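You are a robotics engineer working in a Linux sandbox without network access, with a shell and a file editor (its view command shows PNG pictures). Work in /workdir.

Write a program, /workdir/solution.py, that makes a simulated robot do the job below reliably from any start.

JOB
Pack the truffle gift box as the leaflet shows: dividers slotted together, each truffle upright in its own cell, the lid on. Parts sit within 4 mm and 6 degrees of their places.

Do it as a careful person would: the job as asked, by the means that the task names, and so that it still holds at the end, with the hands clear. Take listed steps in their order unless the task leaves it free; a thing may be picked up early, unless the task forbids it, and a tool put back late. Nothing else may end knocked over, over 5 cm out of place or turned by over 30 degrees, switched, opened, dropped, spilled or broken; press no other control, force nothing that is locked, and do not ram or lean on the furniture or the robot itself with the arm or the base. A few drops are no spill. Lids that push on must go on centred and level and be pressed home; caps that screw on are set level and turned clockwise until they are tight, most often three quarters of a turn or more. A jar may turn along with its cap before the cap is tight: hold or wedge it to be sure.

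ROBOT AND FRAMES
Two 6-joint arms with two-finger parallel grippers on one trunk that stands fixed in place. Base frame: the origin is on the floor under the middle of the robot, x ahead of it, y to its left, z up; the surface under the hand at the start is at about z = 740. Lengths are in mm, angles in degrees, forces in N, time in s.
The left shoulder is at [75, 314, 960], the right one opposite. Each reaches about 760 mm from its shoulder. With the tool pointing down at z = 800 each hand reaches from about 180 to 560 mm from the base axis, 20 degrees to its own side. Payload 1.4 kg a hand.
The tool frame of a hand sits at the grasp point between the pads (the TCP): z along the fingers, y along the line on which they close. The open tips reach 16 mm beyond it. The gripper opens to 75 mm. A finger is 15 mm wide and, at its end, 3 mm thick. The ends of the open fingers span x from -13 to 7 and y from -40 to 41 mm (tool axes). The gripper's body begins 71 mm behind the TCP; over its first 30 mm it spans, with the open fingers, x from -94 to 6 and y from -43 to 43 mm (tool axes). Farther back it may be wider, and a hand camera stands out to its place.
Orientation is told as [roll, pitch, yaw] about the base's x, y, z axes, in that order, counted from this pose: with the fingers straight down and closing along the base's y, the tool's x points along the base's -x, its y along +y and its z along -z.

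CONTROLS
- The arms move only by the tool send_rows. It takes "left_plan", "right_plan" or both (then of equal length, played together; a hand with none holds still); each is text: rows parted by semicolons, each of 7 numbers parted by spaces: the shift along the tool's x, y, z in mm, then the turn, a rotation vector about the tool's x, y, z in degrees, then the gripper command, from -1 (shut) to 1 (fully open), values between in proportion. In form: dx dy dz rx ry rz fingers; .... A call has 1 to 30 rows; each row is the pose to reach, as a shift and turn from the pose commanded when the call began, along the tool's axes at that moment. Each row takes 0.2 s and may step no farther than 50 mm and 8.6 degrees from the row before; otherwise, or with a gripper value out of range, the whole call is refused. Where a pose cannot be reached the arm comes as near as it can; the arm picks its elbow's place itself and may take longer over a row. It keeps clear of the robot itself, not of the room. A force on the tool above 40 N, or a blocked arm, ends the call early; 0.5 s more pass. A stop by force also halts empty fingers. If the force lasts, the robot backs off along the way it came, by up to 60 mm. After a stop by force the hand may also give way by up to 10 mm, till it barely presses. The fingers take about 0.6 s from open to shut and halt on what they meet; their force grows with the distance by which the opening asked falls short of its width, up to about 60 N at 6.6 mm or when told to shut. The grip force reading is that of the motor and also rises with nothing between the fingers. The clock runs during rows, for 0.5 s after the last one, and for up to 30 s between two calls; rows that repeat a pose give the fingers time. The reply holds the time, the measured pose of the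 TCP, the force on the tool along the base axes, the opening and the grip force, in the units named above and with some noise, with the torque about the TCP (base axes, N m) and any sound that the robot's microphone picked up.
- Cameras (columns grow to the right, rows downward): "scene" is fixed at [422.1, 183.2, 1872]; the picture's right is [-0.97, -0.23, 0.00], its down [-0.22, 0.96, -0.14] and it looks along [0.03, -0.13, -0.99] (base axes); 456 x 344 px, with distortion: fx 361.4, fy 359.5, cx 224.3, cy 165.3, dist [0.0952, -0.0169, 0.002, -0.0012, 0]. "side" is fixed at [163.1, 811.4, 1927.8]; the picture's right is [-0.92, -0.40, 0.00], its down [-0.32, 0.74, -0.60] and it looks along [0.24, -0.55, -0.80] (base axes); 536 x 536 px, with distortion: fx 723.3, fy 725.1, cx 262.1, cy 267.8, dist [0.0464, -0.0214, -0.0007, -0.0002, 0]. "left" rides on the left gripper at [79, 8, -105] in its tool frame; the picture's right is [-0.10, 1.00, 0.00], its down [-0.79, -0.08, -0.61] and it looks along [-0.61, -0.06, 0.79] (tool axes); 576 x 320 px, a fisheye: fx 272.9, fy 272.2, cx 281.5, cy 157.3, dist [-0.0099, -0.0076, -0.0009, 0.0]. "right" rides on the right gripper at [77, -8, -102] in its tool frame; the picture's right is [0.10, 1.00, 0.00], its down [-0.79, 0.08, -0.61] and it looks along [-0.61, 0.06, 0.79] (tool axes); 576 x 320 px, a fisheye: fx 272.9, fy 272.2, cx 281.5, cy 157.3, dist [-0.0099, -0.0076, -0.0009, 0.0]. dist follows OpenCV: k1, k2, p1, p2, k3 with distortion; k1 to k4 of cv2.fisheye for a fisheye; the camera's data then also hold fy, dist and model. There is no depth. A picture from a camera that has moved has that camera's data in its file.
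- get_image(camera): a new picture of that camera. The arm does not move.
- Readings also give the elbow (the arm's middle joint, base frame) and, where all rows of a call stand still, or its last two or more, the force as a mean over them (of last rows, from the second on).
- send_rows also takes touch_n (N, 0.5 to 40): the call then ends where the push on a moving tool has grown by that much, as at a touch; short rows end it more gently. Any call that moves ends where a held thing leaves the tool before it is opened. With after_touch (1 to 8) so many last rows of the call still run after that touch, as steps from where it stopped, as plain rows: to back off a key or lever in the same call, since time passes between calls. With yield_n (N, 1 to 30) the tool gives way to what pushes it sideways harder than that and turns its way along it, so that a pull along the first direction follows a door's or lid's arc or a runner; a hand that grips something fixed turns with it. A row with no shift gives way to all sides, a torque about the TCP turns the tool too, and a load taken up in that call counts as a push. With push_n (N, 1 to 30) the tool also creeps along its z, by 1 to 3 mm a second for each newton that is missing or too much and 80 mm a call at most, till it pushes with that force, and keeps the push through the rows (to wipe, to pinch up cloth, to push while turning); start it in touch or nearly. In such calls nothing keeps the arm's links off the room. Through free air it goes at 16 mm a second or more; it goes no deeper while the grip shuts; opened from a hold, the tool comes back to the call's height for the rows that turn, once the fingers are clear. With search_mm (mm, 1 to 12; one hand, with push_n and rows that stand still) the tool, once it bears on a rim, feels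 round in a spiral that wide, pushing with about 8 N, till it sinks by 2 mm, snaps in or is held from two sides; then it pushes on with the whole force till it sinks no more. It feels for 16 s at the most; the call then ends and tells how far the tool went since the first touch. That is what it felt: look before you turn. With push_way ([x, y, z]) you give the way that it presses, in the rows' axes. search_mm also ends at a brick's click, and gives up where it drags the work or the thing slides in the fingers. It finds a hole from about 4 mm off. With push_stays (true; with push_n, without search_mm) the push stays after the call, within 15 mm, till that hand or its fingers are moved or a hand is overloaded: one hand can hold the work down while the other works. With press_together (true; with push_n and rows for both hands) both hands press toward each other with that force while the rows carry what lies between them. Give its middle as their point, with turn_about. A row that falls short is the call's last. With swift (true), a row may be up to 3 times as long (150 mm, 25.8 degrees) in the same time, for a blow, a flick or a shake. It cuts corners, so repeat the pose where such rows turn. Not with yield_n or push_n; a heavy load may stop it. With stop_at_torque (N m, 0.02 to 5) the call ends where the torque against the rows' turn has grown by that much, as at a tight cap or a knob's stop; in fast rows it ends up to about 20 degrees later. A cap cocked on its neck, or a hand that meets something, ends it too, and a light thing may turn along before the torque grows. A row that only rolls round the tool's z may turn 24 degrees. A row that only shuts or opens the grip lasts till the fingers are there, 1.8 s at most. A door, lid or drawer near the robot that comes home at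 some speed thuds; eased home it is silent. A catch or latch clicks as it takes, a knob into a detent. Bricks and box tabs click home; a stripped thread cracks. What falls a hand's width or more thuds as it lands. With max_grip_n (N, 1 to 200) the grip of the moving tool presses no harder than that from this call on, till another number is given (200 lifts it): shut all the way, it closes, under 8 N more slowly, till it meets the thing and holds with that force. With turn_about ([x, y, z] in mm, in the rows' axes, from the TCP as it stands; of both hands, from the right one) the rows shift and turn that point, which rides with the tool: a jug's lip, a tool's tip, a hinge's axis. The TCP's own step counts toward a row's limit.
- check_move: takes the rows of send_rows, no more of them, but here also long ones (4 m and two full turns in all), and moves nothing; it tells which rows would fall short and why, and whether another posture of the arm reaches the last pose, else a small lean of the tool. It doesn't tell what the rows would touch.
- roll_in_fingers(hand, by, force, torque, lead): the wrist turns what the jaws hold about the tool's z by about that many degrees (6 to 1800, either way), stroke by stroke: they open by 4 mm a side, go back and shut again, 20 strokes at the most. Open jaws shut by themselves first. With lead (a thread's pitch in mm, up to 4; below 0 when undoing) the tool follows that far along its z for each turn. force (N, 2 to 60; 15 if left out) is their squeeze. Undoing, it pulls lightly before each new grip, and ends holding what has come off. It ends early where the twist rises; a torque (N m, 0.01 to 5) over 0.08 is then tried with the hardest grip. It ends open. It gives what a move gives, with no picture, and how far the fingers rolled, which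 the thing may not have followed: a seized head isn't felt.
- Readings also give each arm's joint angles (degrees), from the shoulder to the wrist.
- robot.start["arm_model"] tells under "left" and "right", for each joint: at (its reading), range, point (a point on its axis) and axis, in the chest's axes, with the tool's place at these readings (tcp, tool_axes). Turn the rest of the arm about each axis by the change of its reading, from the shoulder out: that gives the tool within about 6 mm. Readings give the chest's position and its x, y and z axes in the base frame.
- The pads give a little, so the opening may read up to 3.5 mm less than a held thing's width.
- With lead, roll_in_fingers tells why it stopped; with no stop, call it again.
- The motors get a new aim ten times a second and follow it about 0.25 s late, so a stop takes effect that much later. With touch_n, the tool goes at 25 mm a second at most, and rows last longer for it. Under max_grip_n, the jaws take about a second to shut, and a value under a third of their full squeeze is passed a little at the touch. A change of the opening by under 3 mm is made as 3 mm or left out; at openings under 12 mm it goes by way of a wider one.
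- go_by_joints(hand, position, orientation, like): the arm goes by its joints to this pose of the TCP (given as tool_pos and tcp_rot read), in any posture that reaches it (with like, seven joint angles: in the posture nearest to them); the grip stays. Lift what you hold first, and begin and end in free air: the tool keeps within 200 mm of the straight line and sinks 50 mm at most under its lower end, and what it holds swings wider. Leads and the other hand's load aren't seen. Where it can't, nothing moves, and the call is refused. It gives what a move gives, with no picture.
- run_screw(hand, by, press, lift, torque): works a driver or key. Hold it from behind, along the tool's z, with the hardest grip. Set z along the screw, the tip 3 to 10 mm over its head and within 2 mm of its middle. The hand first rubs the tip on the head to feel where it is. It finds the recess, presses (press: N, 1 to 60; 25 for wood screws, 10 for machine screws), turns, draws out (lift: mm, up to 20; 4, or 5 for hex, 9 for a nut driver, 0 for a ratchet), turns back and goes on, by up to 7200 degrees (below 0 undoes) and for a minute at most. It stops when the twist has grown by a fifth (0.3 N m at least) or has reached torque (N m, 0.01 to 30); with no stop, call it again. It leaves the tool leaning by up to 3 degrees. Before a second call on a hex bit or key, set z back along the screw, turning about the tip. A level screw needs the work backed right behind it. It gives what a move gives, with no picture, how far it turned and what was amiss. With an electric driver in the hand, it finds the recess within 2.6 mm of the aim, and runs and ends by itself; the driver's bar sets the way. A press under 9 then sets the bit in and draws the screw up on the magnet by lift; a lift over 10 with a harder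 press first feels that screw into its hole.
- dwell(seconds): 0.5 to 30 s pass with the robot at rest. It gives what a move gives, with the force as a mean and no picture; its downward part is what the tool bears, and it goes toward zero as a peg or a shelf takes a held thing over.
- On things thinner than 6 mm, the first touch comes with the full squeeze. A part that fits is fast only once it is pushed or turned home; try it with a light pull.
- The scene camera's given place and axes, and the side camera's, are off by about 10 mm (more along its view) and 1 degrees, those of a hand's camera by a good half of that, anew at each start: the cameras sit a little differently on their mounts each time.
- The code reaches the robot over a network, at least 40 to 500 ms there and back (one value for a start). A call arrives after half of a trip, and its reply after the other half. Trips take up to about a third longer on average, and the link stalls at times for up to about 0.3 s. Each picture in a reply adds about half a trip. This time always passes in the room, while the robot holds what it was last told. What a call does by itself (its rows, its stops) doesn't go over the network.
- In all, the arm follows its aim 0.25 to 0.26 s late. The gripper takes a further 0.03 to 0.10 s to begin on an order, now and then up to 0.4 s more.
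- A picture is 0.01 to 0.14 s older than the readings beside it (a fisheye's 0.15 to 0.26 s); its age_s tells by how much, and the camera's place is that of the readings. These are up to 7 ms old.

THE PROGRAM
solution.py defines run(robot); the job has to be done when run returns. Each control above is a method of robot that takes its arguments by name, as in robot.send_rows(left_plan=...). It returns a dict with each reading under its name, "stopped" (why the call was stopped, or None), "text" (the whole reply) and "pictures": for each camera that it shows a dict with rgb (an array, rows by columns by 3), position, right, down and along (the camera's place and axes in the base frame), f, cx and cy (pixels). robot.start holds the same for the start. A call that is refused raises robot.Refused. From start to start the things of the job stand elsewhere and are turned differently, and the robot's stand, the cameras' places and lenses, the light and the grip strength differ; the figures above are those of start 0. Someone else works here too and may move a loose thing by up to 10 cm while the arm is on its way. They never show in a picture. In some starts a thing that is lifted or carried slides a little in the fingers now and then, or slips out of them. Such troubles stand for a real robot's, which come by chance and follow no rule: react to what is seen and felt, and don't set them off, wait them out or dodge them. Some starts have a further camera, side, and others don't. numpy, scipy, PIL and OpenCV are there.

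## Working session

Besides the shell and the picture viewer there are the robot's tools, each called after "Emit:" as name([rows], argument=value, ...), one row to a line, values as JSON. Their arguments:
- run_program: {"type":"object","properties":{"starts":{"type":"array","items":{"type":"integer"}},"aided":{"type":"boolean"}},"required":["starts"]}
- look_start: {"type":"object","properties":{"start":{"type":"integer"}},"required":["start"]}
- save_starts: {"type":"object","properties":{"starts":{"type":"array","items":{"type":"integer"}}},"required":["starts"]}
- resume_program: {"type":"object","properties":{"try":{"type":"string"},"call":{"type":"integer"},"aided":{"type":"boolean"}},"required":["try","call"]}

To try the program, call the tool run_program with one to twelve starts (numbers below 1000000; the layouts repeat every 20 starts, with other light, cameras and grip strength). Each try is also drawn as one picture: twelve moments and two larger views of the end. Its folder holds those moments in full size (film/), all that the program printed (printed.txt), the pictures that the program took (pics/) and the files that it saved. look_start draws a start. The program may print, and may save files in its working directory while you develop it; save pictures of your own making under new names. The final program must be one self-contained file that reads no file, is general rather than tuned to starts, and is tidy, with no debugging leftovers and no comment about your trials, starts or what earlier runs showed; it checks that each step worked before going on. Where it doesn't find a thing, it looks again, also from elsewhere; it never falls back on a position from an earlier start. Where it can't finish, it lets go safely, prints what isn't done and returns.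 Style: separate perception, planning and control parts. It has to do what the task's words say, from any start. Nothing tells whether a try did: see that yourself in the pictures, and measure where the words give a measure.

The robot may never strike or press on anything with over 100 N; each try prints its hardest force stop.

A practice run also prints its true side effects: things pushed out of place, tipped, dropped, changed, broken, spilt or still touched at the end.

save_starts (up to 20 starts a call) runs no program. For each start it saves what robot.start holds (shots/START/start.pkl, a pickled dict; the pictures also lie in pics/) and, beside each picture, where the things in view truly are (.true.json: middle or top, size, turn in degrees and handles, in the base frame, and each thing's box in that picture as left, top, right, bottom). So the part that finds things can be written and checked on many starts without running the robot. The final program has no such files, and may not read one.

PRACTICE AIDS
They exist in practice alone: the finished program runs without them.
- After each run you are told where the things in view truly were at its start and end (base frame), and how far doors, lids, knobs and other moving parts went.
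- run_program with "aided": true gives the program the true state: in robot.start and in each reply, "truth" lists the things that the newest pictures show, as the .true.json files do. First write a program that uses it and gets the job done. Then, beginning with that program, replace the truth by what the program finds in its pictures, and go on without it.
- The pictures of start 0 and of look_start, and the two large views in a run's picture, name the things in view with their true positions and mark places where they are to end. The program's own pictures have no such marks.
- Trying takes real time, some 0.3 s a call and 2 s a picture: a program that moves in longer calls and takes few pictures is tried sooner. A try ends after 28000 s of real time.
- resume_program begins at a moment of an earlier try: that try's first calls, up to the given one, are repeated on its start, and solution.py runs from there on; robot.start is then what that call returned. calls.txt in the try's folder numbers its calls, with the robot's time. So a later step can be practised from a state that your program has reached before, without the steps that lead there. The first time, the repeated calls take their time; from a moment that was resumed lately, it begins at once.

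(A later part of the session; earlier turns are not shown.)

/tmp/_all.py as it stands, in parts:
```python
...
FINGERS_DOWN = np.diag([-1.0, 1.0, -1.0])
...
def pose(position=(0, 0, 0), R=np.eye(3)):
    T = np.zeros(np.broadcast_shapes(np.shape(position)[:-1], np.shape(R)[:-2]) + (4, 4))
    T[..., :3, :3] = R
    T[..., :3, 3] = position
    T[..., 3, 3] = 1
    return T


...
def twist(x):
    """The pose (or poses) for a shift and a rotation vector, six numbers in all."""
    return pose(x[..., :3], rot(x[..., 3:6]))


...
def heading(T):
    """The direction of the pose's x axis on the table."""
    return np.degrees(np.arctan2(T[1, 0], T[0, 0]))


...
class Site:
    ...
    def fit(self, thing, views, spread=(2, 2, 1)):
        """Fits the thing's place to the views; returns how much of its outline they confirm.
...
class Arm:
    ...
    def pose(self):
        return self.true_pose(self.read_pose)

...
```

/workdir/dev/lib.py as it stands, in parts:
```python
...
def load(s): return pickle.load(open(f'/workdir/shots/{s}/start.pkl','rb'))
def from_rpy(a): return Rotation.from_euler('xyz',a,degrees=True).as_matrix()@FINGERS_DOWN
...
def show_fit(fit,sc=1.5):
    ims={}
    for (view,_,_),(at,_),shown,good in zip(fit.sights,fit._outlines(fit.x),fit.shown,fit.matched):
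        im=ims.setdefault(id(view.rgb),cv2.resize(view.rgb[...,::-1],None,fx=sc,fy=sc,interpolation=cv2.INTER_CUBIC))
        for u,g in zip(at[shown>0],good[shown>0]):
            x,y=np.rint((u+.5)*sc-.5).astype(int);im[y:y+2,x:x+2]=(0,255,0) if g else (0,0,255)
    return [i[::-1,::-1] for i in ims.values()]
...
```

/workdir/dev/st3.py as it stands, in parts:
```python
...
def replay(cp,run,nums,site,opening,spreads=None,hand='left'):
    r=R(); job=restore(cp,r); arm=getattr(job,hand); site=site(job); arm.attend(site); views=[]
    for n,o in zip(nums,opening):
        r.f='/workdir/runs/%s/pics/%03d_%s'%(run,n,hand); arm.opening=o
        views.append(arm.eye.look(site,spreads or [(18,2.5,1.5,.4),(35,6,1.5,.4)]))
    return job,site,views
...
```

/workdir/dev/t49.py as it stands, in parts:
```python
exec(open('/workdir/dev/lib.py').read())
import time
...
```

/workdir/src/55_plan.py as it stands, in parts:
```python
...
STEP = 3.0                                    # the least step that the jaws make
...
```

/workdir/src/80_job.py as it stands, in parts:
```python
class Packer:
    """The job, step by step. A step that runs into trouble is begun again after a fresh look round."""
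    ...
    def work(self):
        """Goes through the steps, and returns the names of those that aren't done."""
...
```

View /tmp/a.png

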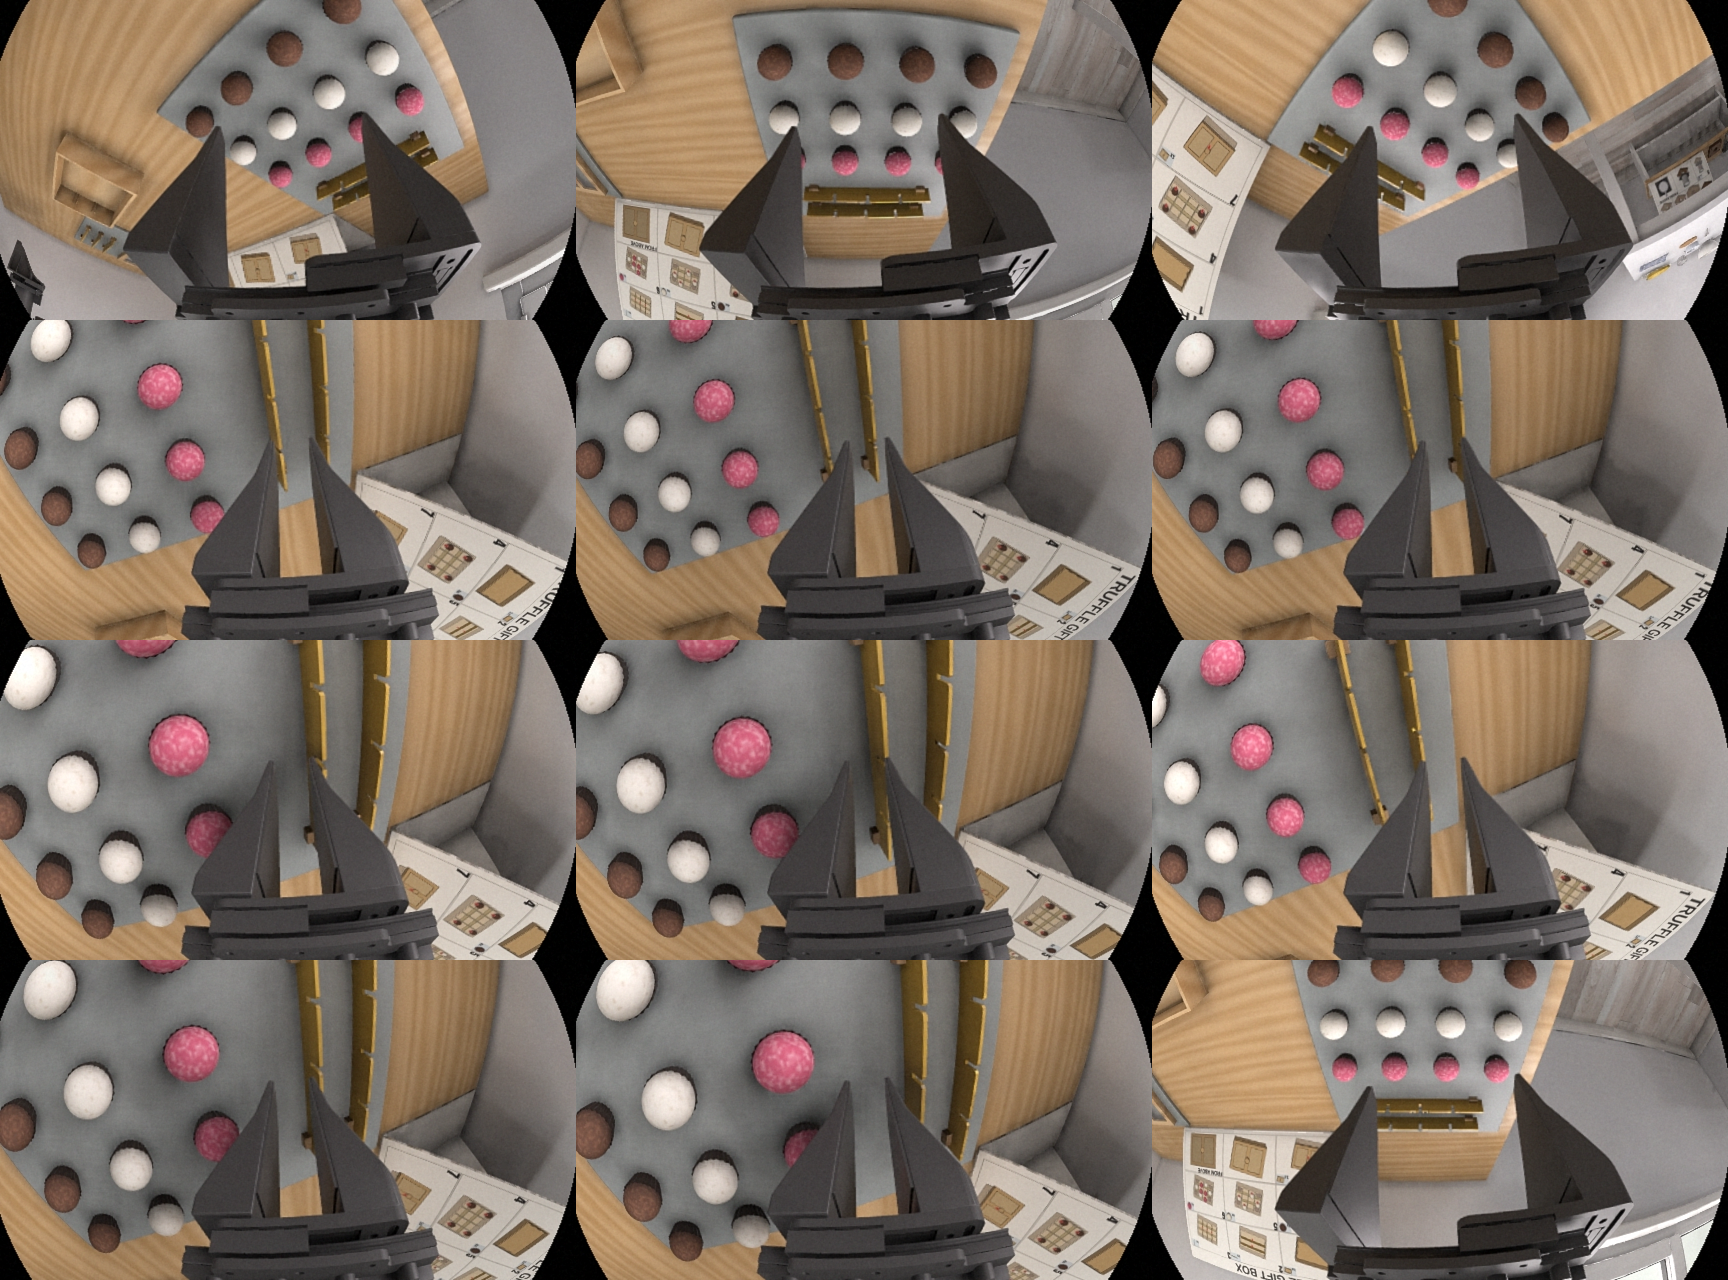

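```bash
cd /workdir && cat dev/mk.sh dev/e8.py; cat src/45_eye.py; cat src/40_find.py
```

```text
cd /workdir; cat src/*.py dev/dbg.py dev/$1.py > solution.py; python -c "import ast;ast.parse(open('solution.py').read())"


def main(robot):
    if robot.start['t'] > 1:
        job = restore(robot)
    else:
        job = Packer(robot); watch({a.hand: a.eye for a in job.arms})
    undone = job.work()
    job.withdraw()
    if undone: print('Not done from', undone[0], len(undone))


class Thing:
    """A loose part; place is its pose on the site where it stands, held that in the tool frame."""

    def __init__(self, kind, shape, place):
        self.kind, self.shape, self.place = kind, shape, place
        self.held = self.source = None


class Site:
    """A tray, the box or the lid, with the things that stand on or in it."""

    def __init__(self, name, shape):
        self.name, self.shape, self.things = name, shape, []
        self.pose = self.last_seen = self.home = None
        self.surveys, self.earlier = 0, []   # how often it was surveyed, and the truffles listed before the last time

    def take_hint(self, found):
        """Takes a rough new pose, unless it only confirms the old one or lies farther off than anything gets pushed."""
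        if self.pose is None:
            self.pose = found
        elif self.shape is not LID and self.last_seen is not None and apart(self.last_seen, found) > 160:
            return
        elif apart(self.pose, found) > 25 or abs(wrap(heading(self.pose) - heading(found), 180)) > 6:
            self.pose = facing(found, heading(self.pose))

    def distance(self, thing):
        """How far ahead of the robot the thing stands."""
        return (self.pose @ thing.place)[0, 3]

    def parts(self, without=None):
        return [(thing.shape, thing.place) for thing in self.things if thing is not without]

    @property
    def truffles(self):
        return [thing for thing in self.things if isinstance(thing.shape, Truffle)]

    def hides(self, points, eye, without=None):
        return np.any([shape.hides(apply(inverse(T), points), apply(inverse(T), eye))
                       for shape, T in [(self.shape, np.eye(4))] + self.parts(without)], 0)

    def sights(self, view, eye, placer, others):
        """The edges by which the site is found. Loose cards only hide others: their places are less sure."""
        parts, sights = [(self.shape, np.eye(4))] + self.parts(), []
        for channel in {view.suited_to(shape): None for shape, _ in parts if not isinstance(shape, Divider)}:
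            own = [part for part in parts if view.suited_to(part[0]) is channel]
            rest = [part for part in parts if view.suited_to(part[0]) is not channel]
            sights.append((channel, visible_edges(own, eye, rest + list(others)), placer))
        return sights

    def align(self, view):
        """Corrects the view's pose by all that is listed on the site."""
        back = inverse(view.pose)
        sights = self.sights(view, view.pose[:3, 3], lambda x: back @ twist(x), [])
        fit = Fit(sights, (3, 3, 2.5, 0.5, 0.5, 1), slack=1.75).search(draws=1000)
        note("align", fit.support, fit.x)
        view.pose = inverse(back @ twist(fit.x))

    def fit(self, thing, views, spread=(2, 2, 1)):
        """Fits the thing's place to the views; returns how much of its outline they confirm.

        The spread is (along, across, turn). A card may also lean; its top is what counts.
        """
        others = self.parts(thing) + [(self.shape, np.eye(4))]
        top, free = shift(z=CARD_HEIGHT - 4), np.eye(6)[[0, 1, 5, 3]]
        spread = np.array([*spread, 2.0]) * ((1, 1, 0.001, 0.001) if isinstance(thing.shape, Truffle) else 1)

        def placed(x):
            return thing.place @ top @ twist(x @ free) @ inverse(top)

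        def prepared(x):
            T = placed(x)
            sights = [(view.suited_to(thing.shape),
                       visible_edges([(thing.shape, T)], view.pose[:3, 3], others).moved(inverse(T)),
                       lambda x, back=inverse(view.pose): back @ placed(x)) for view in views]
            return Fit(sights, spread, x, slack=1.3)

        fit = prepared(np.zeros(4))
        fit = fit.search(draws=600, finalists=3) if max(spread) > 2 else fit.refine((4, 3))
        fit = prepared(fit.x).refine((3, 2))
        note("fit", thing.kind, fit.support, fit.x, fit=fit if len(views) == 1 else None)
        if fit.support > 0.4:
            thing.place = thing.place @ planar(fit.x)
        return fit.support


# How far a look may correct (the site's shift, its turn, the hand's height, its lean).
NEAR, FAR, UNKNOWN = (4, 1.5, 2.5, 0.7), (35, 10, 4, 1), (18, 4, 5, 3.5)


class Eye:
    """The camera on one hand. What it sees of a site also corrects that hand's height and lean."""

    def __init__(self, robot, arm):
        self.robot, self.arm = robot, arm
        first = View(robot.start["pictures"][arm.hand])
        self.mount = self.told_mount = inverse(arm.read_pose) @ first.pose
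        self.grey = first.grey

    def picture(self):
        view = View(self.robot.get_image(camera=self.arm.hand)["pictures"][self.arm.hand])
        self.arm.read_pose = view.pose @ inverse(self.told_mount)
        return view

    def fit_mount(self, shots):
        """Finds how the camera sits from pictures of the fingers, (view, opening) each."""
        back = inverse(self.mount)
        fit = Fit([(view, finger_edges(opening), lambda x: twist(x) @ back) for view, opening in shots],
                  (4, 4, 8, 0.6, 0.6, 0.6)).search()
        note("mount", self.arm.hand, fit.support, fit.x)
        if fit.support > 0.7:
            self.mount = inverse(twist(fit.x) @ back)
        return fit.support > 0.7

    def view(self):
        """A picture with the gripper left out, posed in the tool frame."""
        view = self.picture()
        for hull in hand_hulls(self.arm.opening):
            view.hide(apply(inverse(self.mount), hull), 3)
        view.pose = self.mount
        return view

    def look(self, site, spreads=(NEAR, FAR), covers=(), keep=True, least=0.42):
        """Takes a picture and finds the site in it; returns the view, posed in the site's frame, or None.

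        covers lists what else hides a part of the site, as (shape, pose in the site's frame).
        A hand that presses on something is bent: then don't keep the corrections.
        """
        view = self.view()
        hand, back, start, load = self.arm.pose, inverse(self.mount), site.pose, self.arm.load

        def change(x):
            return x[..., 3:] @ np.eye(6)[[2, 3, 4]]

        def placer(x):
            return back @ inverse(displaced(hand, change(x))) @ start @ planar(x)

        def prepared(x, spread):
            camera = inverse(placer(x))
            others = list(covers) + ([(load.shape, camera @ back @ load.held)] if load else [])
            return Fit(site.sights(view, camera[:3, 3], placer, others), np.array(spread)[[0, 0, 1, 2, 3, 3]],
                       x, slack=1.75 if site.shape is TRAY else 1.0)

        best = None
        for spread in spreads:
            x = prepared(np.zeros(6), spread).search(draws=int(np.clip(250 * spread[0], 800, 9000))).x
            fit = prepared(x, spread).refine((3, 2))
            if best is None or fit.support > best.support + 0.03:
                best = fit
            if best.support > 0.7 and np.all(np.abs(best.x) < 2.2 * best.spread):
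                break
        note("locate", self.arm.hand, site.name, best.support, best.x, fit=best)
        if best.support < least and site.shape is not AIR:
            return None
        view.pose, view.grey = inverse(placer(best.x)), self.grey
        if keep:
            site.pose = site.last_seen = start @ planar(best.x)
            self.arm.correct(change(best.x))
        return view

    def hand_in(self, view):
        """The tool's pose in the frame that the view is posed in."""
        return view.pose @ inverse(self.mount)

    def in_hand(self, view, shape, guess, *spreads):
        """The pose of the held thing in the tool frame, or None if it isn't there."""
        start = inverse(self.mount) @ guess
        edges = visible_edges([(shape, np.eye(4))], inverse(start)[:3, 3])
        best = None
        for spread in spreads:
            fit = Fit([(view, edges, lambda x: start @ twist(x))], spread).search(draws=500 * spread[0], finalists=12)
            if best is None or fit.support > best.support + 0.05:
                best = fit
            if best.support > 0.75:
                break
        note("in_hand", best.support, best.x, fit=best)
        return guess @ twist(best.x) if best.support > 0.45 else None

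    def card_in_hand(self, view, shape, guess):
        """The same for a card, which shows edge on: where its gold ends tells how it lies lengthwise."""
        offsets, width = np.arange(-16, 20, 0.25), 12
        line = apply(inverse(self.mount) @ guess, np.outer(offsets - shape.half, (1, 0, 0)))
        at = view.pixels(line)
        gold = np.convolve(view.golden.colours(at)[:, 0] - DULL, np.ones(width) / width, "same")
        rise = (np.roll(gold, -width // 2) - np.roll(gold, width // 2)) * view.shows(at)
        end = width + rise[width:-width].argmax()
        note("card", offsets[end], rise[end], np.median(gold[end:]))
        level = np.median(gold[end:])
        if level < 15:
            return None
        return guess @ shift(offsets[end]) if rise[end] > 0.55 * level else guess

    def learn(self, site, sightings):
        """Fits the arm's errors to sightings of the site: (pose read, the site's pose in the tool frame) each."""
        arm, start = self.arm, site.pose

        def misfit(x):
            arm.set_errors(x[:3], x[3:6])
            hands = [arm.true_pose(read) for read, _ in sightings]
            seen = [start @ planar(x[6:]) @ inverse(relative) for _, relative in sightings]
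            drift = np.mean([hand[:3, 3] - read[:3, 3] for hand, (read, _) in zip(hands, sightings)], 0)
            return np.concatenate([difference(a, b) / (1, 1, 1.5, 0.3, 0.3, 0.3) for a, b in zip(hands, seen)]
                                  + [x[:3] / 4, drift / (1, 1, 10)])

        x = least_squares(misfit, np.zeros(9), x_scale=(1, 1, 1, 3, 3, 3, 3, 3, 1), ftol=1e-4).x
        worst = np.abs(misfit(x)).max()
        note("learn", arm.hand, x, float(worst))
        site.pose = start @ planar(x[6:])
        return worst < 4


def sweep(view, shape, z, xs, ys, yaws, count):
    """The level poses on a grid where the shape's outline agrees best with the picture."""
    back = inverse(view.pose)
    edges = visible_edges([(shape, np.eye(4))], np.array([0.3, 0.2, view.pose[2, 3] - z]))
    edges = edges[::max(1, len(edges) // 70)]
    places = np.stack(np.meshgrid(xs, ys, [z]), -1).reshape(-1, 3)
    scores = []
    for yaw in yaws:
        T = back @ pose(places, rot([0, 0, yaw]))
        at, normals = view.outline(apply(T, edges.points), rotate(T, edges.tangents))
        scores.append(view.edge_response(at, normals, edges.signed, 4).mean(-1))
    scores, found = np.array(scores), []
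    for _ in range(count):
        i, k = np.unravel_index(scores.argmax(), scores.shape)
        found.append(flat_pose(*places[k], yaws[i]))
        near = np.linalg.norm(places - places[k], axis=1) < 25
        scores[np.ix_(np.abs(wrap(yaws - yaws[i], 180)) < 20, near)] = -1
    return found


def find_from_afar(view, shape, z):
    """Likely poses of a large thing in a fixed camera's picture, as (quality, pose), the best first."""
    view = view.suited_to(shape)
    back, found = inverse(view.pose), []
    for guess in sweep(view, shape, z, np.arange(280, 760, 12.0), np.arange(-540, 541, 12.0), np.arange(-90, 90, 7.5), 16):
        edges = visible_edges([(shape, np.eye(4))], apply(inverse(guess), view.pose[:3, 3]))
        fit = Fit([(view, edges, lambda x: back @ guess @ planar(x) @ pose(x[..., 3:] * (0, 0, 1)))], (8, 8, 5, 10))
        fit.refine((4, 3, 2, 1.5))
        found.append((fit.quality, guess @ planar(fit.x)))
    return sorted(found, key=lambda item: -item[0])


def apart(a, b):
    return np.linalg.norm(a[:2, 3] - b[:2, 3])


def overview(view):
    """The poses of the box, the lid and the left and right tray; None for what doesn't show."""
    def best(candidates, least, allowed):
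        return next((T for quality, T in candidates if quality > least and allowed(T)), None)

    trays = find_from_afar(view, TRAY, TABLE_Z)
    lid = best(find_from_afar(view, LID, TABLE_Z + TRAY_SIZE[2]), 0.55, lambda T: True)
    found = {"left": best(trays, 0.55, lambda T: T[1, 3] > 100),
             "right": best(trays, 0.55, lambda T: T[1, 3] < -100), "lid": lid}
    found["box"] = best(find_from_afar(view, BOX, TABLE_Z), 0.22,
                        lambda T: all(other is None or apart(T, other) > 130 for other in found.values()))
    return found
```

```bash
cd /workdir && sh dev/mk.sh e8 && tail -12 solution.py
```

```text
def report(site):
    print('site', site.pose[:3, 3], round(heading(site.pose), 1), [(t.kind[:5], *np.round((site.pose @ t.place)[:2, 3]).astype(int).tolist()) for t in site.things])


def main(robot):
    if robot.start['t'] > 1:
        job = restore(robot)
    else:
        job = Packer(robot); watch({a.hand: a.eye for a in job.arms})
    undone = job.work()
    job.withdraw()
    if undone: print('Not done from', undone[0], len(undone))
```

Emit:
run_program(starts=[9006])

```text
start 9006: the program ran to its end; ended at 913 s after 624 calls; force stops 0; side effects: none; picture: runs/097_start9006/film.png
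truly, at the start (base frame, mm): gift box middle [566.0, -10.0, 759.0], turned -113.0 degrees; long divider middle [658.0, 350.0, 759.0], turned -90.0 degrees; long divider middle [698.0, 350.0, 759.0], turned -90.0 degrees; short divider middle [448.0, -275.0, 759.0], turned -90.0 degrees; short divider middle [483.0, -275.0, 759.0], turned -90.0 degrees; short divider middle [518.0, -275.0, 759.0], turned -90.0 degrees; carob truffle middle [468.0, 437.0, 763.0], turned -90.0 degrees; carob truffle middle [468.0, 379.0, 763.0], turned -90.0 degrees; carob truffle middle [468.0, 321.0, 763.0], turned -90.0 degrees; carob truffle middle [468.0, 263.0, 763.0], turned -90.0 degrees; coconut truffle middle [528.0, 437.0, 763.0], turned -90.0 degrees; coconut truffle middle [528.0, 379.0, 763.0], turned -90.0 degrees; coconut truffle middle [528.0, 321.0, 763.0], turned -90.0 degrees; coconut truffle middle [528.0, 263.0, 763.0], turned -90.0 degrees; raspberry truffle middle [588.0, 437.0, 763.0], turned -90.0 degrees; raspberry truffle middle [588.0, 379.0, 763.0], turned -90.0 degrees
truly, at the end (base frame, mm): gift box middle [411.0, 11.0, 759.0], turned -88.0 degrees; long divider middle [391.0, 11.0, 756.0], turned -88.0 degrees; long divider middle [433.0, 12.0, 756.0], turned -88.0 degrees; short divider middle [412.0, 11.0, 756.0], turned -179.0 degrees; short divider middle [410.0, 54.0, 756.0], turned -178.0 degrees; short divider middle [413.0, -31.0, 756.0], turned -177.0 degrees; carob truffle middle [455.0, -50.0, 760.0], turned -119.0 degrees; carob truffle middle [452.0, 76.0, 760.0], turned -108.0 degrees; carob truffle middle [373.0, -52.0, 760.0], turned -97.0 degrees; carob truffle middle [368.0, 73.0, 760.0], turned -86.0 degrees; coconut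 truffle middle [453.0, -8.0, 760.0], turned -114.0 degrees; coconut truffle middle [370.0, 31.0, 760.0], turned -105.0 degrees; coconut truffle middle [413.0, -51.0, 760.0], turned 174.0 degrees; coconut truffle middle [409.0, 74.0, 760.0], turned -176.0 degrees; raspberry truffle middle [453.0, 34.0, 760.0], turned -109.0 degrees; raspberry truffle middle [370.0, -13.0, 760.0], turned -103.0 degrees
```

```bash
cd /workdir && cat dev/lib.py dev/dbg.py | cut -c1-200; cat src/60_arm.py; cat runs/096_start9006/pics/059_left.json
```

```text
import glob,pickle,json,sys
_src=''.join(open(f).read() for f in sorted(glob.glob('/workdir/src/*.py')))
open('/tmp/_all.py','w').write(_src)
exec(compile(_src,'/tmp/_all.py','exec'))
np.set_printoptions(precision=2,suppress=True,linewidth=170)
def load(s): return pickle.load(open(f'/workdir/shots/{s}/start.pkl','rb'))
def from_rpy(a): return Rotation.from_euler('xyz',a,degrees=True).as_matrix()@FINGERS_DOWN
def read_pose(d,h): return pose(d[h+'_tool_pos'],from_rpy(d[h+'_tcp_rot']))
def draw(view,pts,sc=2,cols=None,crop=None):
    im=cv2.resize(view.rgb[...,::-1],None,fx=sc,fy=sc,interpolation=cv2.INTER_CUBIC)
    if not isinstance(pts,list): pts=[pts]
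    for k,P in enumerate(pts):
        c=(cols or [(0,255,0),(255,0,255),(255,255,0),(0,0,255),(255,0,0)])[k%5]
        for u in view.pixels(P):
            x,y=np.rint((u+.5)*sc-.5).astype(int)
            if 0<=x<im.shape[1] and 0<=y<im.shape[0]: im[y:y+1+(sc>2),x:x+1+(sc>2)]=c
    if view.fisheye: im=im[::-1,::-1].copy()
    if crop: im=im[int(crop[1]*sc):int(crop[3]*sc),int(crop[0]*sc):int(crop[2]*sc)]
    return im
def sheet(ims,cols,out='/tmp/a.png'):
    H=max(i.shape[0] for i in ims);W=max(i.shape[1] for i in ims)
    ims=[cv2.copyMakeBorder(i,0,H-i.shape[0],0,W-i.shape[1],0) for i in ims]
    while len(ims)%cols: ims.append(ims[0]*0)
    cv2.imwrite(out,np.vstack([np.hstack(ims[i:i+cols]) for i in range(0,len(ims),cols)]))
class ShapeFit(Fit):
    """place(x)-> list of Edges in camera frames; for identification only"""
    def __init__(s,views,place,spread):
        Fit.__init__(s,[(v,e,None) for v,e in zip(views,place(np.zeros(len(spread))))],spread);s.place=place;s.views=views
    def _outlines(s,x,stride=1): return [v.outline(e.points,e.tangents) for v,e in zip(s.views,s.place(x))]
    def _jacobian(s,at,normals):
        return np.stack([((np.vstack([v.pixels(e.points) for v,e in zip(s.views,s.place(s.x+0.01*d))])-at)*normals).sum(1)/0.01 for d in np.eye(len(s.x))],1)
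NOM={'left':pose([79,7.8,-105],rot([-28.37,-31.35,91.73])),'right':pose([79,-7.8,-104.2],rot([-30.53,-27.72,81.08]))}
def note(*a,**k): pass
KIND={'gift box':BOX,'long divider':LONG_DIVIDER,'short divider':SHORT_DIVIDER}
def true_things(log):
    """all things ever listed, by rounded position (for static scenes)"""
    out={}
    for e in log:
        for t in e['truth'] or []:
            out[(t['name'],tuple(t['centre']))]=t
    return list(out.values())
def true_part(t):
    n=t['name'];sh=KIND.get(n) or (TRUFFLE if 'truffle' in n else LID if 'lid' in n else None)
    return sh and (sh,flat_pose(*t['centre'][:2],t['foot_top_z'][0],t['yaw']))
def logged_view(e):
    v=View(e['pic']);st=e['state'][e['cam']]
    for hull in hand_hulls(e['read'][e['cam']+'_gripper_width']): v.hide(apply(inverse(st['mount']),hull),3)
    v.pose=st['pose']@st['mount'];return v
def show_fit(fit,sc=1.5):
    ims={}
    for (view,_,_),(at,_),shown,good in zip(fit.sights,fit._outlines(fit.x),fit.shown,fit.matched):
        im=ims.setdefault(id(view.rgb),cv2.resize(view.rgb[...,::-1],None,fx=sc,fy=sc,interpolation=cv2.INTER_CUBIC))
        for u,g in zip(at[shown>0],good[shown>0]):
            x,y=np.rint((u+.5)*sc-.5).astype(int);im[y:y+2,x:x+2]=(0,255,0) if g else (0,0,255)
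    return [i[::-1,::-1] for i in ims.values()]
def restore(path,robot=None):
    class U(pickle.Unpickler):
        def persistent_load(s,k): return robot if k=='robot' else {} if k=='reply' else globals()[k]
    return U(open(path,'rb')).load()[1]
def site_of(L):
    s=Site(L['shape'],globals()[L['shape']]); s.pose=L['pose']; s.things=[Thing(k,globals()[n],T) for k,n,T in L['things']]; return s
class StubArm:
    def __init__(s,e): s.hand=e['cam']; s.pose=e['state'][s.hand]['pose']; s.opening=e['read'][s.hand+'_gripper_width']; s.load=None
    def correct(s,c): s.pose=displaced(s.pose,c)
def stub_eye(e):
    eye=Eye.__new__(Eye); eye.arm=StubArm(e); eye.mount=e['state'][e['cam']]['mount']; eye.picture=lambda:View(e['pic'])
    for sh,T in held_of(e.get('look',{'held':[]})): eye.arm.load=Thing('x',sh,None); eye.arm.load.held=T
    return eye
def held_of(L): return [(globals()[n],T) for n,T in L['held']]
MAT=TRAY
def looks(r,cam='left'):
    L=load_log(r)
    return [e for e in L if e['cam']==cam and e.get('look') and e['look']['result'] is not None]
def posed(e,grey=None):
    v=logged_view(e); v.pose=e['look']['result']
    if grey is not None: v.grey=grey
    return v
def grey_of(E): return tray_colour([posed(e) for e in E if e['look']['shape'] in('TRAY','MAT')][:3])
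def tell(site): return [(t.kind[:3],*(site.pose@t.place)[:3,3].round().astype(int).tolist())+(() if t.shape is TRUFFLE else ('az%d'%np.degrees(np.arctan2(*(site.pose[:3,:3]@t.shape.axis)[1::-1])),'t%d
PAL=np.array([(40,70,140),(255,255,255),(180,80,255),(200,0,0),(120,200,120),(60,160,60),(0,220,220)],np.uint8)
def patch_ims(site,view,t,S=100):
    c,eye=apply(t.place,Truffle.CENTRE),view.pose[:3,3]; tw=unit(eye-c); ac=unit(np.cross((0,0,1),tw)); up=np.cross(tw,ac)
    g=np.linspace(-24,24,S); P=c+g[None,:,None]*ac-g[:,None,None]*up
    col,sh=view.sample(P); m=materials(view,P); lab=PAL[m.argmax(-1)]*m.any(-1)[...,None]
    im=np.clip(col[...,::-1]*1.5,0,255).astype(np.uint8).copy(); lab=lab.astype(np.uint8)
    e=t.shape.outline(apply(inverse(t.place),eye)).moved(t.place).points; e=eye+(e-eye)*(np.linalg.norm(eye-c)/((eye-e)@tw))[:,None]
    for p in e:
        x,y=int(round(((p-c)@ac+24)/48*(S-1))),int(round((24-(p-c)@up)/48*(S-1)))
        if 0<=x<S and 0<=y<S: im[y,x]=(0,255,0)
    return [im,lab]

for _k, _s in enumerate(TOPPLED): globals()['TOPPLED_%d' % _k] = _s
class _P: pass

class LazyPic(dict):
    def __missing__(s,k):
        if k!='rgb': raise KeyError(k)
        return cv2.imread(s['path'])[...,::-1].copy()
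def load_log(r):
    L=pickle.load(open(f'/workdir/runs/{r}/log.pkl','rb'))
    P=sorted(p for p in glob.glob(f'/workdir/runs/{r}/pics/*.png') if not p.split('/')[-1].startswith('000'))
    P.sort(key=lambda p:int(p.split('/')[-1].split('_')[0]))
    for e,p in zip(L,P[-len(L):] if len(P)>=len(L) else [None]*len(L)): e['pic']=LazyPic(e['pic'],path=p)
    return L


import pickle, time
np.set_printoptions(precision=2, suppress=True, linewidth=200)
NOTES = open('notes.txt', 'w'); LOG = []; T0 = time.time(); STATE = {'n': 0, 'truth': None, 'pic': None}


def note(tag, *args, fit=None):
    print('%4d %4.0f %s' % (STATE['n'], time.time() - T0, tag), *['%.2f' % a if isinstance(a, float) else a for a in args], flush=True, file=NOTES)
    if fit is not None and fit.sights:
        im = cv2.resize(fit.sights[0][0].rgb[..., ::-1], None, fx=2, fy=2, interpolation=cv2.INTER_CUBIC)
        for (view, _, _), (at, _), shown, good in zip(fit.sights, fit._outlines(fit.x), fit.shown, fit.matched):
            if view.rgb is not fit.sights[0][0].rgb: continue
            for u, g in zip(at[shown > 0], good[shown > 0]):
                x, y = np.rint(u * 2 + .5).astype(int); im[y:y + 2, x:x + 2] = (0, 255, 0) if g else (0, 0, 255)
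        STATE['k'] = STATE.get('k', 0) + 1
        cv2.imwrite('fit_%03d_%03d_%s.jpg' % (STATE['n'], STATE['k'], tag), im[::-1, ::-1], [1, 93, cv2.IMWRITE_JPEG_SAMPLING_FACTOR, cv2.IMWRITE_JPEG_SAMPLING_FACTOR_444])


class Spy:
    def __init__(s, robot): s.robot = robot; s.start = robot.start; s.Refused = robot.Refused; s.last = robot.start

    def __getattr__(s, name):
        def call(**kw):
            STATE['n'] += 1
            r = getattr(s.robot, name)(**kw)
            if r.get('truth'): STATE['truth'] = r['truth']
            if name == 'get_image':
                LOG.append(dict(n=STATE['n'], cam=kw['camera'], pic={k: v for k, v in r['pictures'][kw['camera']].items() if k != 'rgb'}, truth=r.get('truth'),
                                read={k: v for k, v in s.last.items() if k not in ('pictures', 'truth', 'text')},
                                state={k: copy.deepcopy(f()) for k, f in WATCH.items()}))
            else: s.last = r
            return r
        return call


WATCH = {}; MOVES = []
for _k, _s in enumerate(TOPPLED): globals()['TOPPLED_%d' % _k] = _s
del _s


def tell(site): return [(t.kind[:3],*(site.pose@t.place)[:3,3].round().astype(int).tolist())+(('az%d'%np.degrees(np.arctan2(*(site.pose[:3,:3]@t.shape.axis)[1::-1])),) if t.shape in TOPPLED else ()) f


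_look = Eye.look
def look(self, site, spreads=(NEAR, FAR), covers=(), **kw):
    names = {id(v): k for k, v in globals().items() if isinstance(v, Shape)}; load = self.arm.load
    info = dict(shape=names[id(site.shape)], pose=site.pose, things=[(t.kind, names[id(t.shape)], t.place) for t in site.things],
                held=[(names[id(load.shape)], load.held)] if load else [], covers=[(names[id(s)], T) for s, T in covers], spreads=spreads)
    view = _look(self, site, spreads, covers, **kw)
    info['result'] = view.pose if view else None; LOG[-1]['look'] = info
    return view
Eye.look = look


def watch(eyes):
    for h, e in eyes.items():
        WATCH[h] = lambda e=e: dict(mount=e.mount, pose=e.arm.pose, offsets=e.arm.offsets, drift=e.arm.drift, lean=e.arm.lean)


def checkpoint(job):
    save(job, '%02d' % len(job.steps)); note('step', job.steps[0][0])


def run(robot):
    try: main(Spy(robot))
    except Trouble as e: print('TROUBLE', e)
    finally: pickle.dump(LOG, open('log.pkl', 'wb'))


def save(job, name):
    """checkpoint for resume_program"""
    robot = job.robot
    class P(pickle.Pickler):
        def persistent_id(s, o):
            if o is robot: return 'robot'
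            if isinstance(o, Shape): return next(k for k, v in globals().items() if v is o)
            if isinstance(o, (type, type(save))) and globals().get(o.__name__) is o: return o.__name__
            if isinstance(o, dict) and 'pictures' in o: return 'reply'
    steps, job.steps = job.steps, len(job.steps)
    P(open('cp_%s.pkl' % name, 'wb')).dump((STATE['n'], job)); job.steps = steps; note('checkpoint', name, 'call', STATE['n'])
    open('cp_%s.key' % name, 'w').write(repr(robot.last['left_tool_pos'] + robot.last['right_tool_pos']))


def restore(robot, path=None):
    import glob
    if path is None:
        here = np.array(list(robot.start['left_tool_pos']) + list(robot.start['right_tool_pos']))
        keys = sorted(glob.glob('/workdir/runs/*/cp_*.key'), reverse=True)
        path = min(keys, key=lambda k: round(np.abs(np.array(eval(open(k).read())) - here).max(), 2))[:-3] + 'pkl'
    print('resumed', path)
    class U(pickle.Unpickler):
        def persistent_load(s, k): return robot if k == 'robot' else robot.start if k == 'reply' else globals()[k]
    STATE['n'], job = U(open(path, 'rb')).load(); watch({a.hand: a.eye for a in job.arms})
    age = int(path.split("/")[-2][:3]); job.steps = job.plan()[-job.steps - (age < 40) - (age < 46):]; job.__dict__.setdefault("reopenings", 0); job.__dict__.setdefault("taken", None); job.troubled = 
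    return job


def truth(name, near=None):
    ts = [t for t in STATE['truth'] or [] if name in t['name']]
    if near is not None: ts = sorted(ts, key=lambda t: np.hypot(*(near[:2, 3] - t['centre'][:2])))[:1]
    return [(*[int(v) for v in t['centre']], int(t['yaw']), t['tilt']) for t in ts]


def report(site):
    print('site', site.pose[:3, 3], round(heading(site.pose), 1), [(t.kind[:5], *np.round((site.pose @ t.place)[:2, 3]).astype(int).tolist()) for t in site.things])


# ======================================================================
# Control
# ======================================================================

class Trouble(Exception):
    """A step that could not be done."""


class Arm:
    """One arm. Callers give true poses; the readings differ from them by errors that the eye finds."""

    OPEN = 74.8
    pinching = False

    def __init__(self, robot, hand):
        self.robot, self.hand = robot, hand
        self.side = 1 if hand == "left" else -1
        self.chain = Kinematics(self.side)
        self.set_errors(np.zeros(3), np.zeros(3))
        self._take(robot.start)
        self.aim = self.read_pose
        self.asked_opening = self.OPEN
        self.eye = Eye(robot, self)
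        self.load = self.site = None

    def _take(self, reply):
        turned = Rotation.from_euler("xyz", reply[self.hand + "_tcp_rot"], degrees=True).as_matrix()
        self.read_pose = pose(reply[self.hand + "_tool_pos"], turned @ FINGERS_DOWN)
        self.opening = reply[self.hand + "_gripper_width"]
        self.force, self.grip_force = np.array(reply[self.hand + "_ft_force"]), reply[self.hand + "_grip_force"]
        self.reply = reply

    def _call(self, control, **arguments):
        try:
            self._take(control(**arguments))
        except self.robot.Refused as refusal:
            raise Trouble("the %s arm refused: %s" % (self.hand, refusal))

    def set_errors(self, wrist, drift):
        self.offsets = np.concatenate([np.zeros(3), wrist])
        self.drift, self.lean = np.array(drift, float), np.eye(3)
        self.corrections = {}

    def attend(self, site):
        """The errors differ with the posture, so each site keeps its own corrections."""
        self.corrections[self.site] = self.drift, self.lean
        self.site = site
        self.drift, self.lean = self.corrections.get(site, (self.drift, self.lean))

    def correct(self, change):
        self.drift = self.drift + change[:3]
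        self.lean = rot(change[3:]) @ self.lean

    def true_pose(self, read):
        T = self.chain.forward(self.chain.solve(read)[0] + self.offsets)
        return pose(T[:3, 3] + self.drift, self.lean @ T[:3, :3])

    def joints_for(self, T):
        q, spare = self.chain.solve(pose(T[:3, 3] - self.drift, self.lean.T @ T[:3, :3]))
        return q - self.offsets, spare

    def reaches(self, T, spare=12.0):
        """Whether the pose leaves the elbow bent, both as it is read and as it truly is."""
        q, left = self.joints_for(T)
        return min(left, self.chain.solve(T)[1]) >= spare and bool(np.all((q > self.chain.LOW) & (q < self.chain.HIGH)))

    @property
    def pose(self):
        return self.true_pose(self.read_pose)

    @property
    def goal(self):
        """Where the tool would be if nothing touched it."""
        return self.true_pose(self.aim)

    def swing_to(self, goal):
        """A long move through free air, by the joints."""
        read = self.chain.forward(self.joints_for(goal)[0])
        angles = Rotation.from_matrix(read[:3, :3] @ FINGERS_DOWN).as_euler("xyz", degrees=True)
        self._call(self.robot.go_by_joints, hand=self.hand, position=read[:3, 3].tolist(), orientation=angles.tolist())
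        self.aim = read if np.linalg.norm(difference(read, self.read_pose)) < 10 else self.read_pose

    def _path(self, goals, step):
        """Poses as read, row by row: the tool goes straight while the wrist turns evenly.

        A nearly straight elbow has to bend fast for a small step, which makes the arm sway; there the rows are shorter.
        """
        here, path, shares = self.goal, [], np.linspace(0, 1, 13)
        for goal in goals:
            start, end = self.joints_for(here)[0], self.joints_for(goal)[0]
            change = difference(goal, here)

            def joints_at(share):
                R = self.true_pose(self.chain.forward(start + share * (end - start)))[:3, :3]
                return self.joints_for(pose(here[:3, 3] + share * change[:3], R))[0]

            turning = max(np.linalg.norm(change[3:]), abs(end[5] + end[0] - start[5] - start[0]))
            plain = max(np.linalg.norm(change[:3]) / step, turning / min(6.0, step / 2.5), 0.5)
            bending = np.abs(np.diff([joints_at(share)[2] for share in shares])) / 10
            rows = np.cumsum([0, *np.maximum(plain * shares[1], bending)])
            ends = np.linspace(0, rows[-1], int(np.ceil(rows[-1])) + 1)[1:]
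            path += [self.chain.forward(joints_at(share)) for share in np.interp(ends, rows, shares)]
            here = goal
        return path

    def move(self, *goals, step=35.0, opening=None, rest=2, touching=False, **options):
        """Goes through the goals; touching tells that the hand may end short of them.

        A move that ends in free air also corrects the estimate of where the motors aim.
        """
        path = self._path(goals, step) or [self.aim]
        path += [path[-1]] * rest
        if opening is not None:
            self.asked_opening, self.pinching = opening, False
        fingers = np.clip(2 * self.asked_opening / self.OPEN - 1, -1, 1)
        while path:
            part, path = path[:28], path[28:]
            rows = [" ".join("%.3f" % v for v in (*untwist(inverse(self.aim) @ T), fingers)) for T in part]
            self._call(self.robot.send_rows, **{self.hand + "_plan": "; ".join(rows)}, **options)
            self.aim = part[-1]
            miss = difference(self.read_pose, self.aim)
            note("move", self.hand, self.pose[:3, 3], miss, self.force, self.grip_force, self.opening, self.reply["stopped"])
            if self.reply["stopped"]:
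                self.aim = self.read_pose
                if "left the tool" in self.reply["stopped"] and not (self.pinching and self.grip_force > HOLD):
                    self.load = None
                raise Trouble("the %s arm was stopped: %s" % (self.hand, self.reply["stopped"]))
        if goals and not touching:
            if miss[2] > 3 and self.force[2] > 9:
                raise Trouble("the %s hand came down on something" % self.hand)
            short = np.linalg.norm(miss[:3])
            self.aim = displaced(self.aim, miss * (0.5 if short < 6 else 1.0))
            if short > 25:
                raise Trouble("the %s arm doesn't get there" % self.hand)

    def settle(self, goal, within=0.7, tries=4):
        """Goes to the goal and works off what the joints' friction leaves."""
        for _ in range(tries):
            self.move(goal, step=15.0, rest=1)
            miss = difference(self.pose, goal)
            if np.linalg.norm(miss[:3]) < within and np.linalg.norm(miss[3:]) < 0.6 * within:
                break

    def rise(self, by, **options):
        self.move(shift(z=by) @ self.goal, **options)

    def steered_to(self, goal):
        """Where to aim so that the tool gets to the goal, if it trails its aim as it does now."""
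        return goal @ inverse(self.pose) @ self.goal

    def sink(self, most):
        """Goes on down in short steps till something bears the tool."""
        free = np.clip(self.force[2], 0.5, 2.5)
        for _ in range(int(most / 3)):
            self.rise(-3, touching=True)
            if self.force[2] > free + 3:
                break

    def fingers(self, opening, rest=3, **options):
        self.move(opening=opening, rest=rest, **options)

    def shut(self, force):
        self.fingers(0, rest=7, max_grip_n=force)

    def nudge(self):
        """Closes the jaws by their least step. The order lies well within that step, or they may make two."""
        with suppress(Trouble):   # a soft thing that gives is told as a loss
            self.fingers(self.opening - 0.76 * STEP, max_grip_n=200)
        self.pinching = True

    def pinch(self):
        """Takes hold of a truffle. One step too many dents it, so after too light a hold the jaws begin anew, narrower."""
        wide = self.opening
        roomy = wide > PINCH + 3 * STEP
        for narrower in range(4 if roomy else 1):
            if narrower:
                self.fingers(wide, rest=2)
            if roomy:
                self.fingers(PINCH - narrower + 2 * STEP, rest=2, max_grip_n=200)
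                self.nudge()
            if not roomy or self.grip_force < HOLD and self.opening > PINCH - narrower + 1.2:
                self.nudge()
            note("pinch", float(narrower), self.opening, self.grip_force)
            if self.grip_force >= HOLD:
                break

    @property
    def closed(self):
        return self.pinching or self.asked_opening < 14 or self.grip_force > HOLD

    def grip(self, site, thing, force=None):
        """Shuts the fingers on a thing of the site with this force; without one, pinches it."""
        if force:
            self.shut(force)
        else:
            self.pinch()
        site.things = [other for other in site.things if other is not thing]
        self.load, thing.source = thing, site

    def let_go(self, opening):
        """Opens this far, but by no less than what the jaws take for a step."""
        self.fingers(max(opening, self.opening + 0.8 * STEP))
        self.load = None

    def park(self):
        """Goes up and back to the arm's own side, unless it is there."""
        goal = parking_pose(self.side)
        if np.linalg.norm(difference(self.pose, goal)) > 20:
            self.move(way_out(self, self.goal), goal)

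    def see(self, site, *spreads, **options):
        """Finds the site. A look that fails or corrects the hand by much is repeated: the arm may have swayed."""
        for _ in range(2):
            before = self.pose
            view = self.eye.look(site, spreads or (NEAR, FAR), **options)
            change = difference(self.pose, before)
            if view and abs(change[2]) < 4.5 and np.linalg.norm(change[3:]) < 1.3:
                break
        if not view:
            raise Trouble("lost sight of the " + site.name)
        return view

    def carrying_to(self, place):
        """The tool pose that has the load at this place."""
        return place @ inverse(self.load.held)
{"position": [405.7, 449.8, 965.3], "right": [0.7233, 0.6902, -0.0219], "down": [0.5007, -0.5023, 0.705], "along": [0.4756, -0.5208, -0.7089], "f": 272.9, "cx": 281.5, "cy": 157.3, "fy": 272.2, "dist": [-0.0099, -0.0076, -0.0009, 0.0], "model": "fisheye", "age_s": 0.183}
```

```bash
cd /workdir && sed -n 1,75p runs/097_start9006/notes.txt | cut -c1-190 | grep -v " move " | grep -v -E "peak|flavour|stance|fit truffle"; grep -n "rng\|random" src/*.py
```

```text
   0    0 checkpoint 28 call 0
   0    0 step wake the right arm
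   8    8 mount right 0.99 [ 5.44  1.39 -7.54  0.27  0.21  0.34]
   8    8 checkpoint 27 call 8
   8    8 step wake the left arm
  16   16 mount left 0.97 [ 4.94 -2.53 -1.13  0.65  0.22 -0.03]
  16   16 checkpoint 26 call 16
  16   16 step find the box, the lid and the trays
  17   21 checkpoint 25 call 17
  17   21 step calibrate the left arm
  19   26 locate left box 0.77 [  4.44 -15.31  -3.22   4.07  -3.72  -2.13]
  21   28 locate left box 0.91 [ 3.6   4.5   0.38  6.37 -0.29 -1.15]
  22   30 locate left box 0.92 [-0.1  -4.07 -0.02 -4.96  0.43  0.77]
  24   32 locate left box 0.93 [ 0.65  0.55  0.11  1.05  0.01 -0.07]
  31   45 locate left box 0.90 [  0.08 -11.14  -0.53  -3.5   -0.02   0.86]
  33   48 locate left box 0.83 [ 2.5  -0.96 -0.28 -1.6   0.36 -0.32]
  33   48 learn left [-3.64 -1.1   0.25 -9.57 12.66  1.99  0.08 -0.05  0.09] 0.91
  35   51 locate left box 0.95 [ 2.98 -0.33  0.18 -0.14  0.02 -0.23]
  35   51 learn left [ -3.81  -0.66   2.54 -10.21  12.41   1.9   -1.43  -0.91   2.26] 0.95
  37   54 locate left box 0.87 [-2.75  0.64 -0.08 -2.84 -0.06  0.1 ]
  37   54 learn left [-3.78 -0.68  2.71 -9.89 13.24  0.96  2.73 -0.59  0.23] 1.76
  37   54 checkpoint 24 call 37
  37   54 step calibrate the right arm
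  40   60 locate right box 0.86 [-6.56  6.39  0.27 -0.26 -2.36 -1.16]
  41   62 locate right box 0.86 [ 0.31 -0.26 -0.04 -0.11 -0.1   0.09]
  41   62 learn right [ 0.83 -2.49  0.45 -2.39  8.04 -0.55  0.01  0.01  0.02] 0.62
  43   65 locate right box 0.91 [ 1.38  0.5  -0.02 -0.89  0.13 -0.12]
  43   65 learn right [ 0.74 -2.45  0.7  -2.95  7.77 -0.99 -0.55  0.04  0.26] 0.71
  45   69 locate right box 0.87 [-1.38 -0.72 -0.2  -0.45  0.15  0.22]
  45   69 learn right [ 0.8  -2.44  0.21 -2.22  7.69 -1.14  0.69  0.06 -0.34] 1.01
  45   69 checkpoint 23 call 45
  45   69 step place a long divider
  48   75 locate left left tray 0.97 [19.91  5.58 -0.7   3.45 -0.7  -0.46]
  50   79 locate left left tray 0.91 [ 0.49 -2.87 -0.2  -0.37  0.03  0.37]
  52   82 locate left left tray 0.96 [ 0.06 -1.37 -0.13 -0.4  -0.07 -0.09]
  52   82 bar 0.83 [72.7 -2.1  8. ] 90.00 152.50
  52   82 fit long divider 0.74 [-1.33 -0.05 -0.05 -9.32]
  52   82 bar 0.78 [112.7 -22.1   8. ] 93.00 147.81
  52   83 fit long divider 0.49 [ 2.85 -1.43 -0.86 -4.36]
src/35_fit.py:38:        """Finds the parameters from afar: random draws that narrow in, then a fit of the best."""
src/35_fit.py:41:        random = np.random.default_rng(0)
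src/35_fit.py:43:        xs = random.normal(size=(draws, len(self.x))) * self.spread * 1.2
src/35_fit.py:52:            xs = np.vstack([best, xs + random.normal(size=xs.shape) @ np.linalg.cholesky(steps).T])
```

```bash
cd /workdir && cat > dev/replay.py <<'E'
"""replays a run's pictures through the program offline: python dev/replay.py RUN_startN [last picture]"""
exec(open('/workdir/dev/lib.py').read())
import os, re
run_dir = '/workdir/runs/' + sys.argv[1]; LAST = int(sys.argv[2]) if len(sys.argv) > 2 else 999
QUIET = ('move', 'peak', 'flavour', 'stance', 'fit truffle')
class End(Exception): pass
def pic(path):
    d = json.load(open(path[:-3] + 'json')); d['rgb'] = cv2.imread(path)[..., ::-1].copy(); return d
P = sorted(glob.glob(run_dir + '/pics/*.png'), key=lambda p: int(os.path.basename(p).split('_')[0]))
first = {os.path.basename(p)[4:-4]: pic(p) for p in P if os.path.basename(p).startswith('000')}
P = [p for p in P if not os.path.basename(p).startswith('000')]
start_no = int(sys.argv[1].split('start')[1])
class Fake:
    Refused = KeyError
    def __init__(s):
        s.start = load(start_no); s.start['pictures'] = first; s.k = 0; s.state = {k: v for k, v in s.start.items() if k != 'pictures'}; s.job = None; s.name = ''
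    def put(s, hand, T):
        s.state[hand + '_tool_pos'] = T[:3, 3].tolist(); s.state[hand + '_tcp_rot'] = Rotation.from_matrix(T[:3, :3] @ FINGERS_DOWN).as_euler('xyz', degrees=True).tolist(); s.state['stopped'] = None
        return dict(s.state)
    def go_by_joints(s, hand, position, orientation): return s.put(hand, pose(position, from_rpy(orientation)))
    def send_rows(s, left_plan=None, right_plan=None, **kw):
        hand = 'left' if left_plan else 'right'; row = np.array((left_plan or right_plan).split(';')[-1].split(), float)
        s.state[hand + '_gripper_width'] = (row[6] + 1) / 2 * 74.8
        return s.put(hand, getattr(s.job, hand).aim @ twist(row[:6]))
    def get_image(s, camera):
        p = P[s.k]; s.k += 1; s.name = os.path.basename(p)[:-4]
        if camera not in s.name: print('OUT OF STEP', camera, s.name); raise End
        if int(s.name.split('_')[0]) > LAST: raise End
        return {'pictures': {camera: pic(p)}}
robot = Fake(); FITS = []
def note(tag, *a, fit=None):
    line = ' '.join([tag] + ['%.2f' % x if isinstance(x, float) else str(x) for x in a])
    if not line.startswith(QUIET): print(robot.name, line[:230])
    if fit is not None and fit.sights: FITS.append((robot.name, tag, show_fit(fit, 1.5)[0]))
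def checkpoint(job): pass
def truth(*a): return ''
robot.job = job = Packer(robot)
try: job.work()
except End: pass
for arm in job.arms: print(arm.hand, 'offsets', arm.offsets, 'drift', arm.drift, 'lean', Rotation.from_matrix(arm.lean).as_rotvec(degrees=True))
print('tray', job.trays[job.left].pose[:3, 3], heading(job.trays[job.left].pose))
pickle.dump(FITS, open('/tmp/fits.pkl', 'wb'))
E
ls shots | tr '\n' ' '
```

```text
0 1 10 11 12 13 14 15 16 17 18 19 2 3 3000 3001 3002 3003 3004 3005 3006 3007 3008 3009 3010 3011 3012 3013 3014 3015 3016 3017 3018 3019 3100 3101 3102 3103 3104 3105 3106 3107 3108 3109 3110 3111 3112 3113 3114 3115 3116 3117 3118 3119 4 5 6 7 8 9 
```

Emit:
save_starts(starts=[9006])

```text
shots/9006: start.pkl, pics/000_scene.true.json, pics/000_right.true.json, pics/000_left.true.json, pics/000_side.true.json
```

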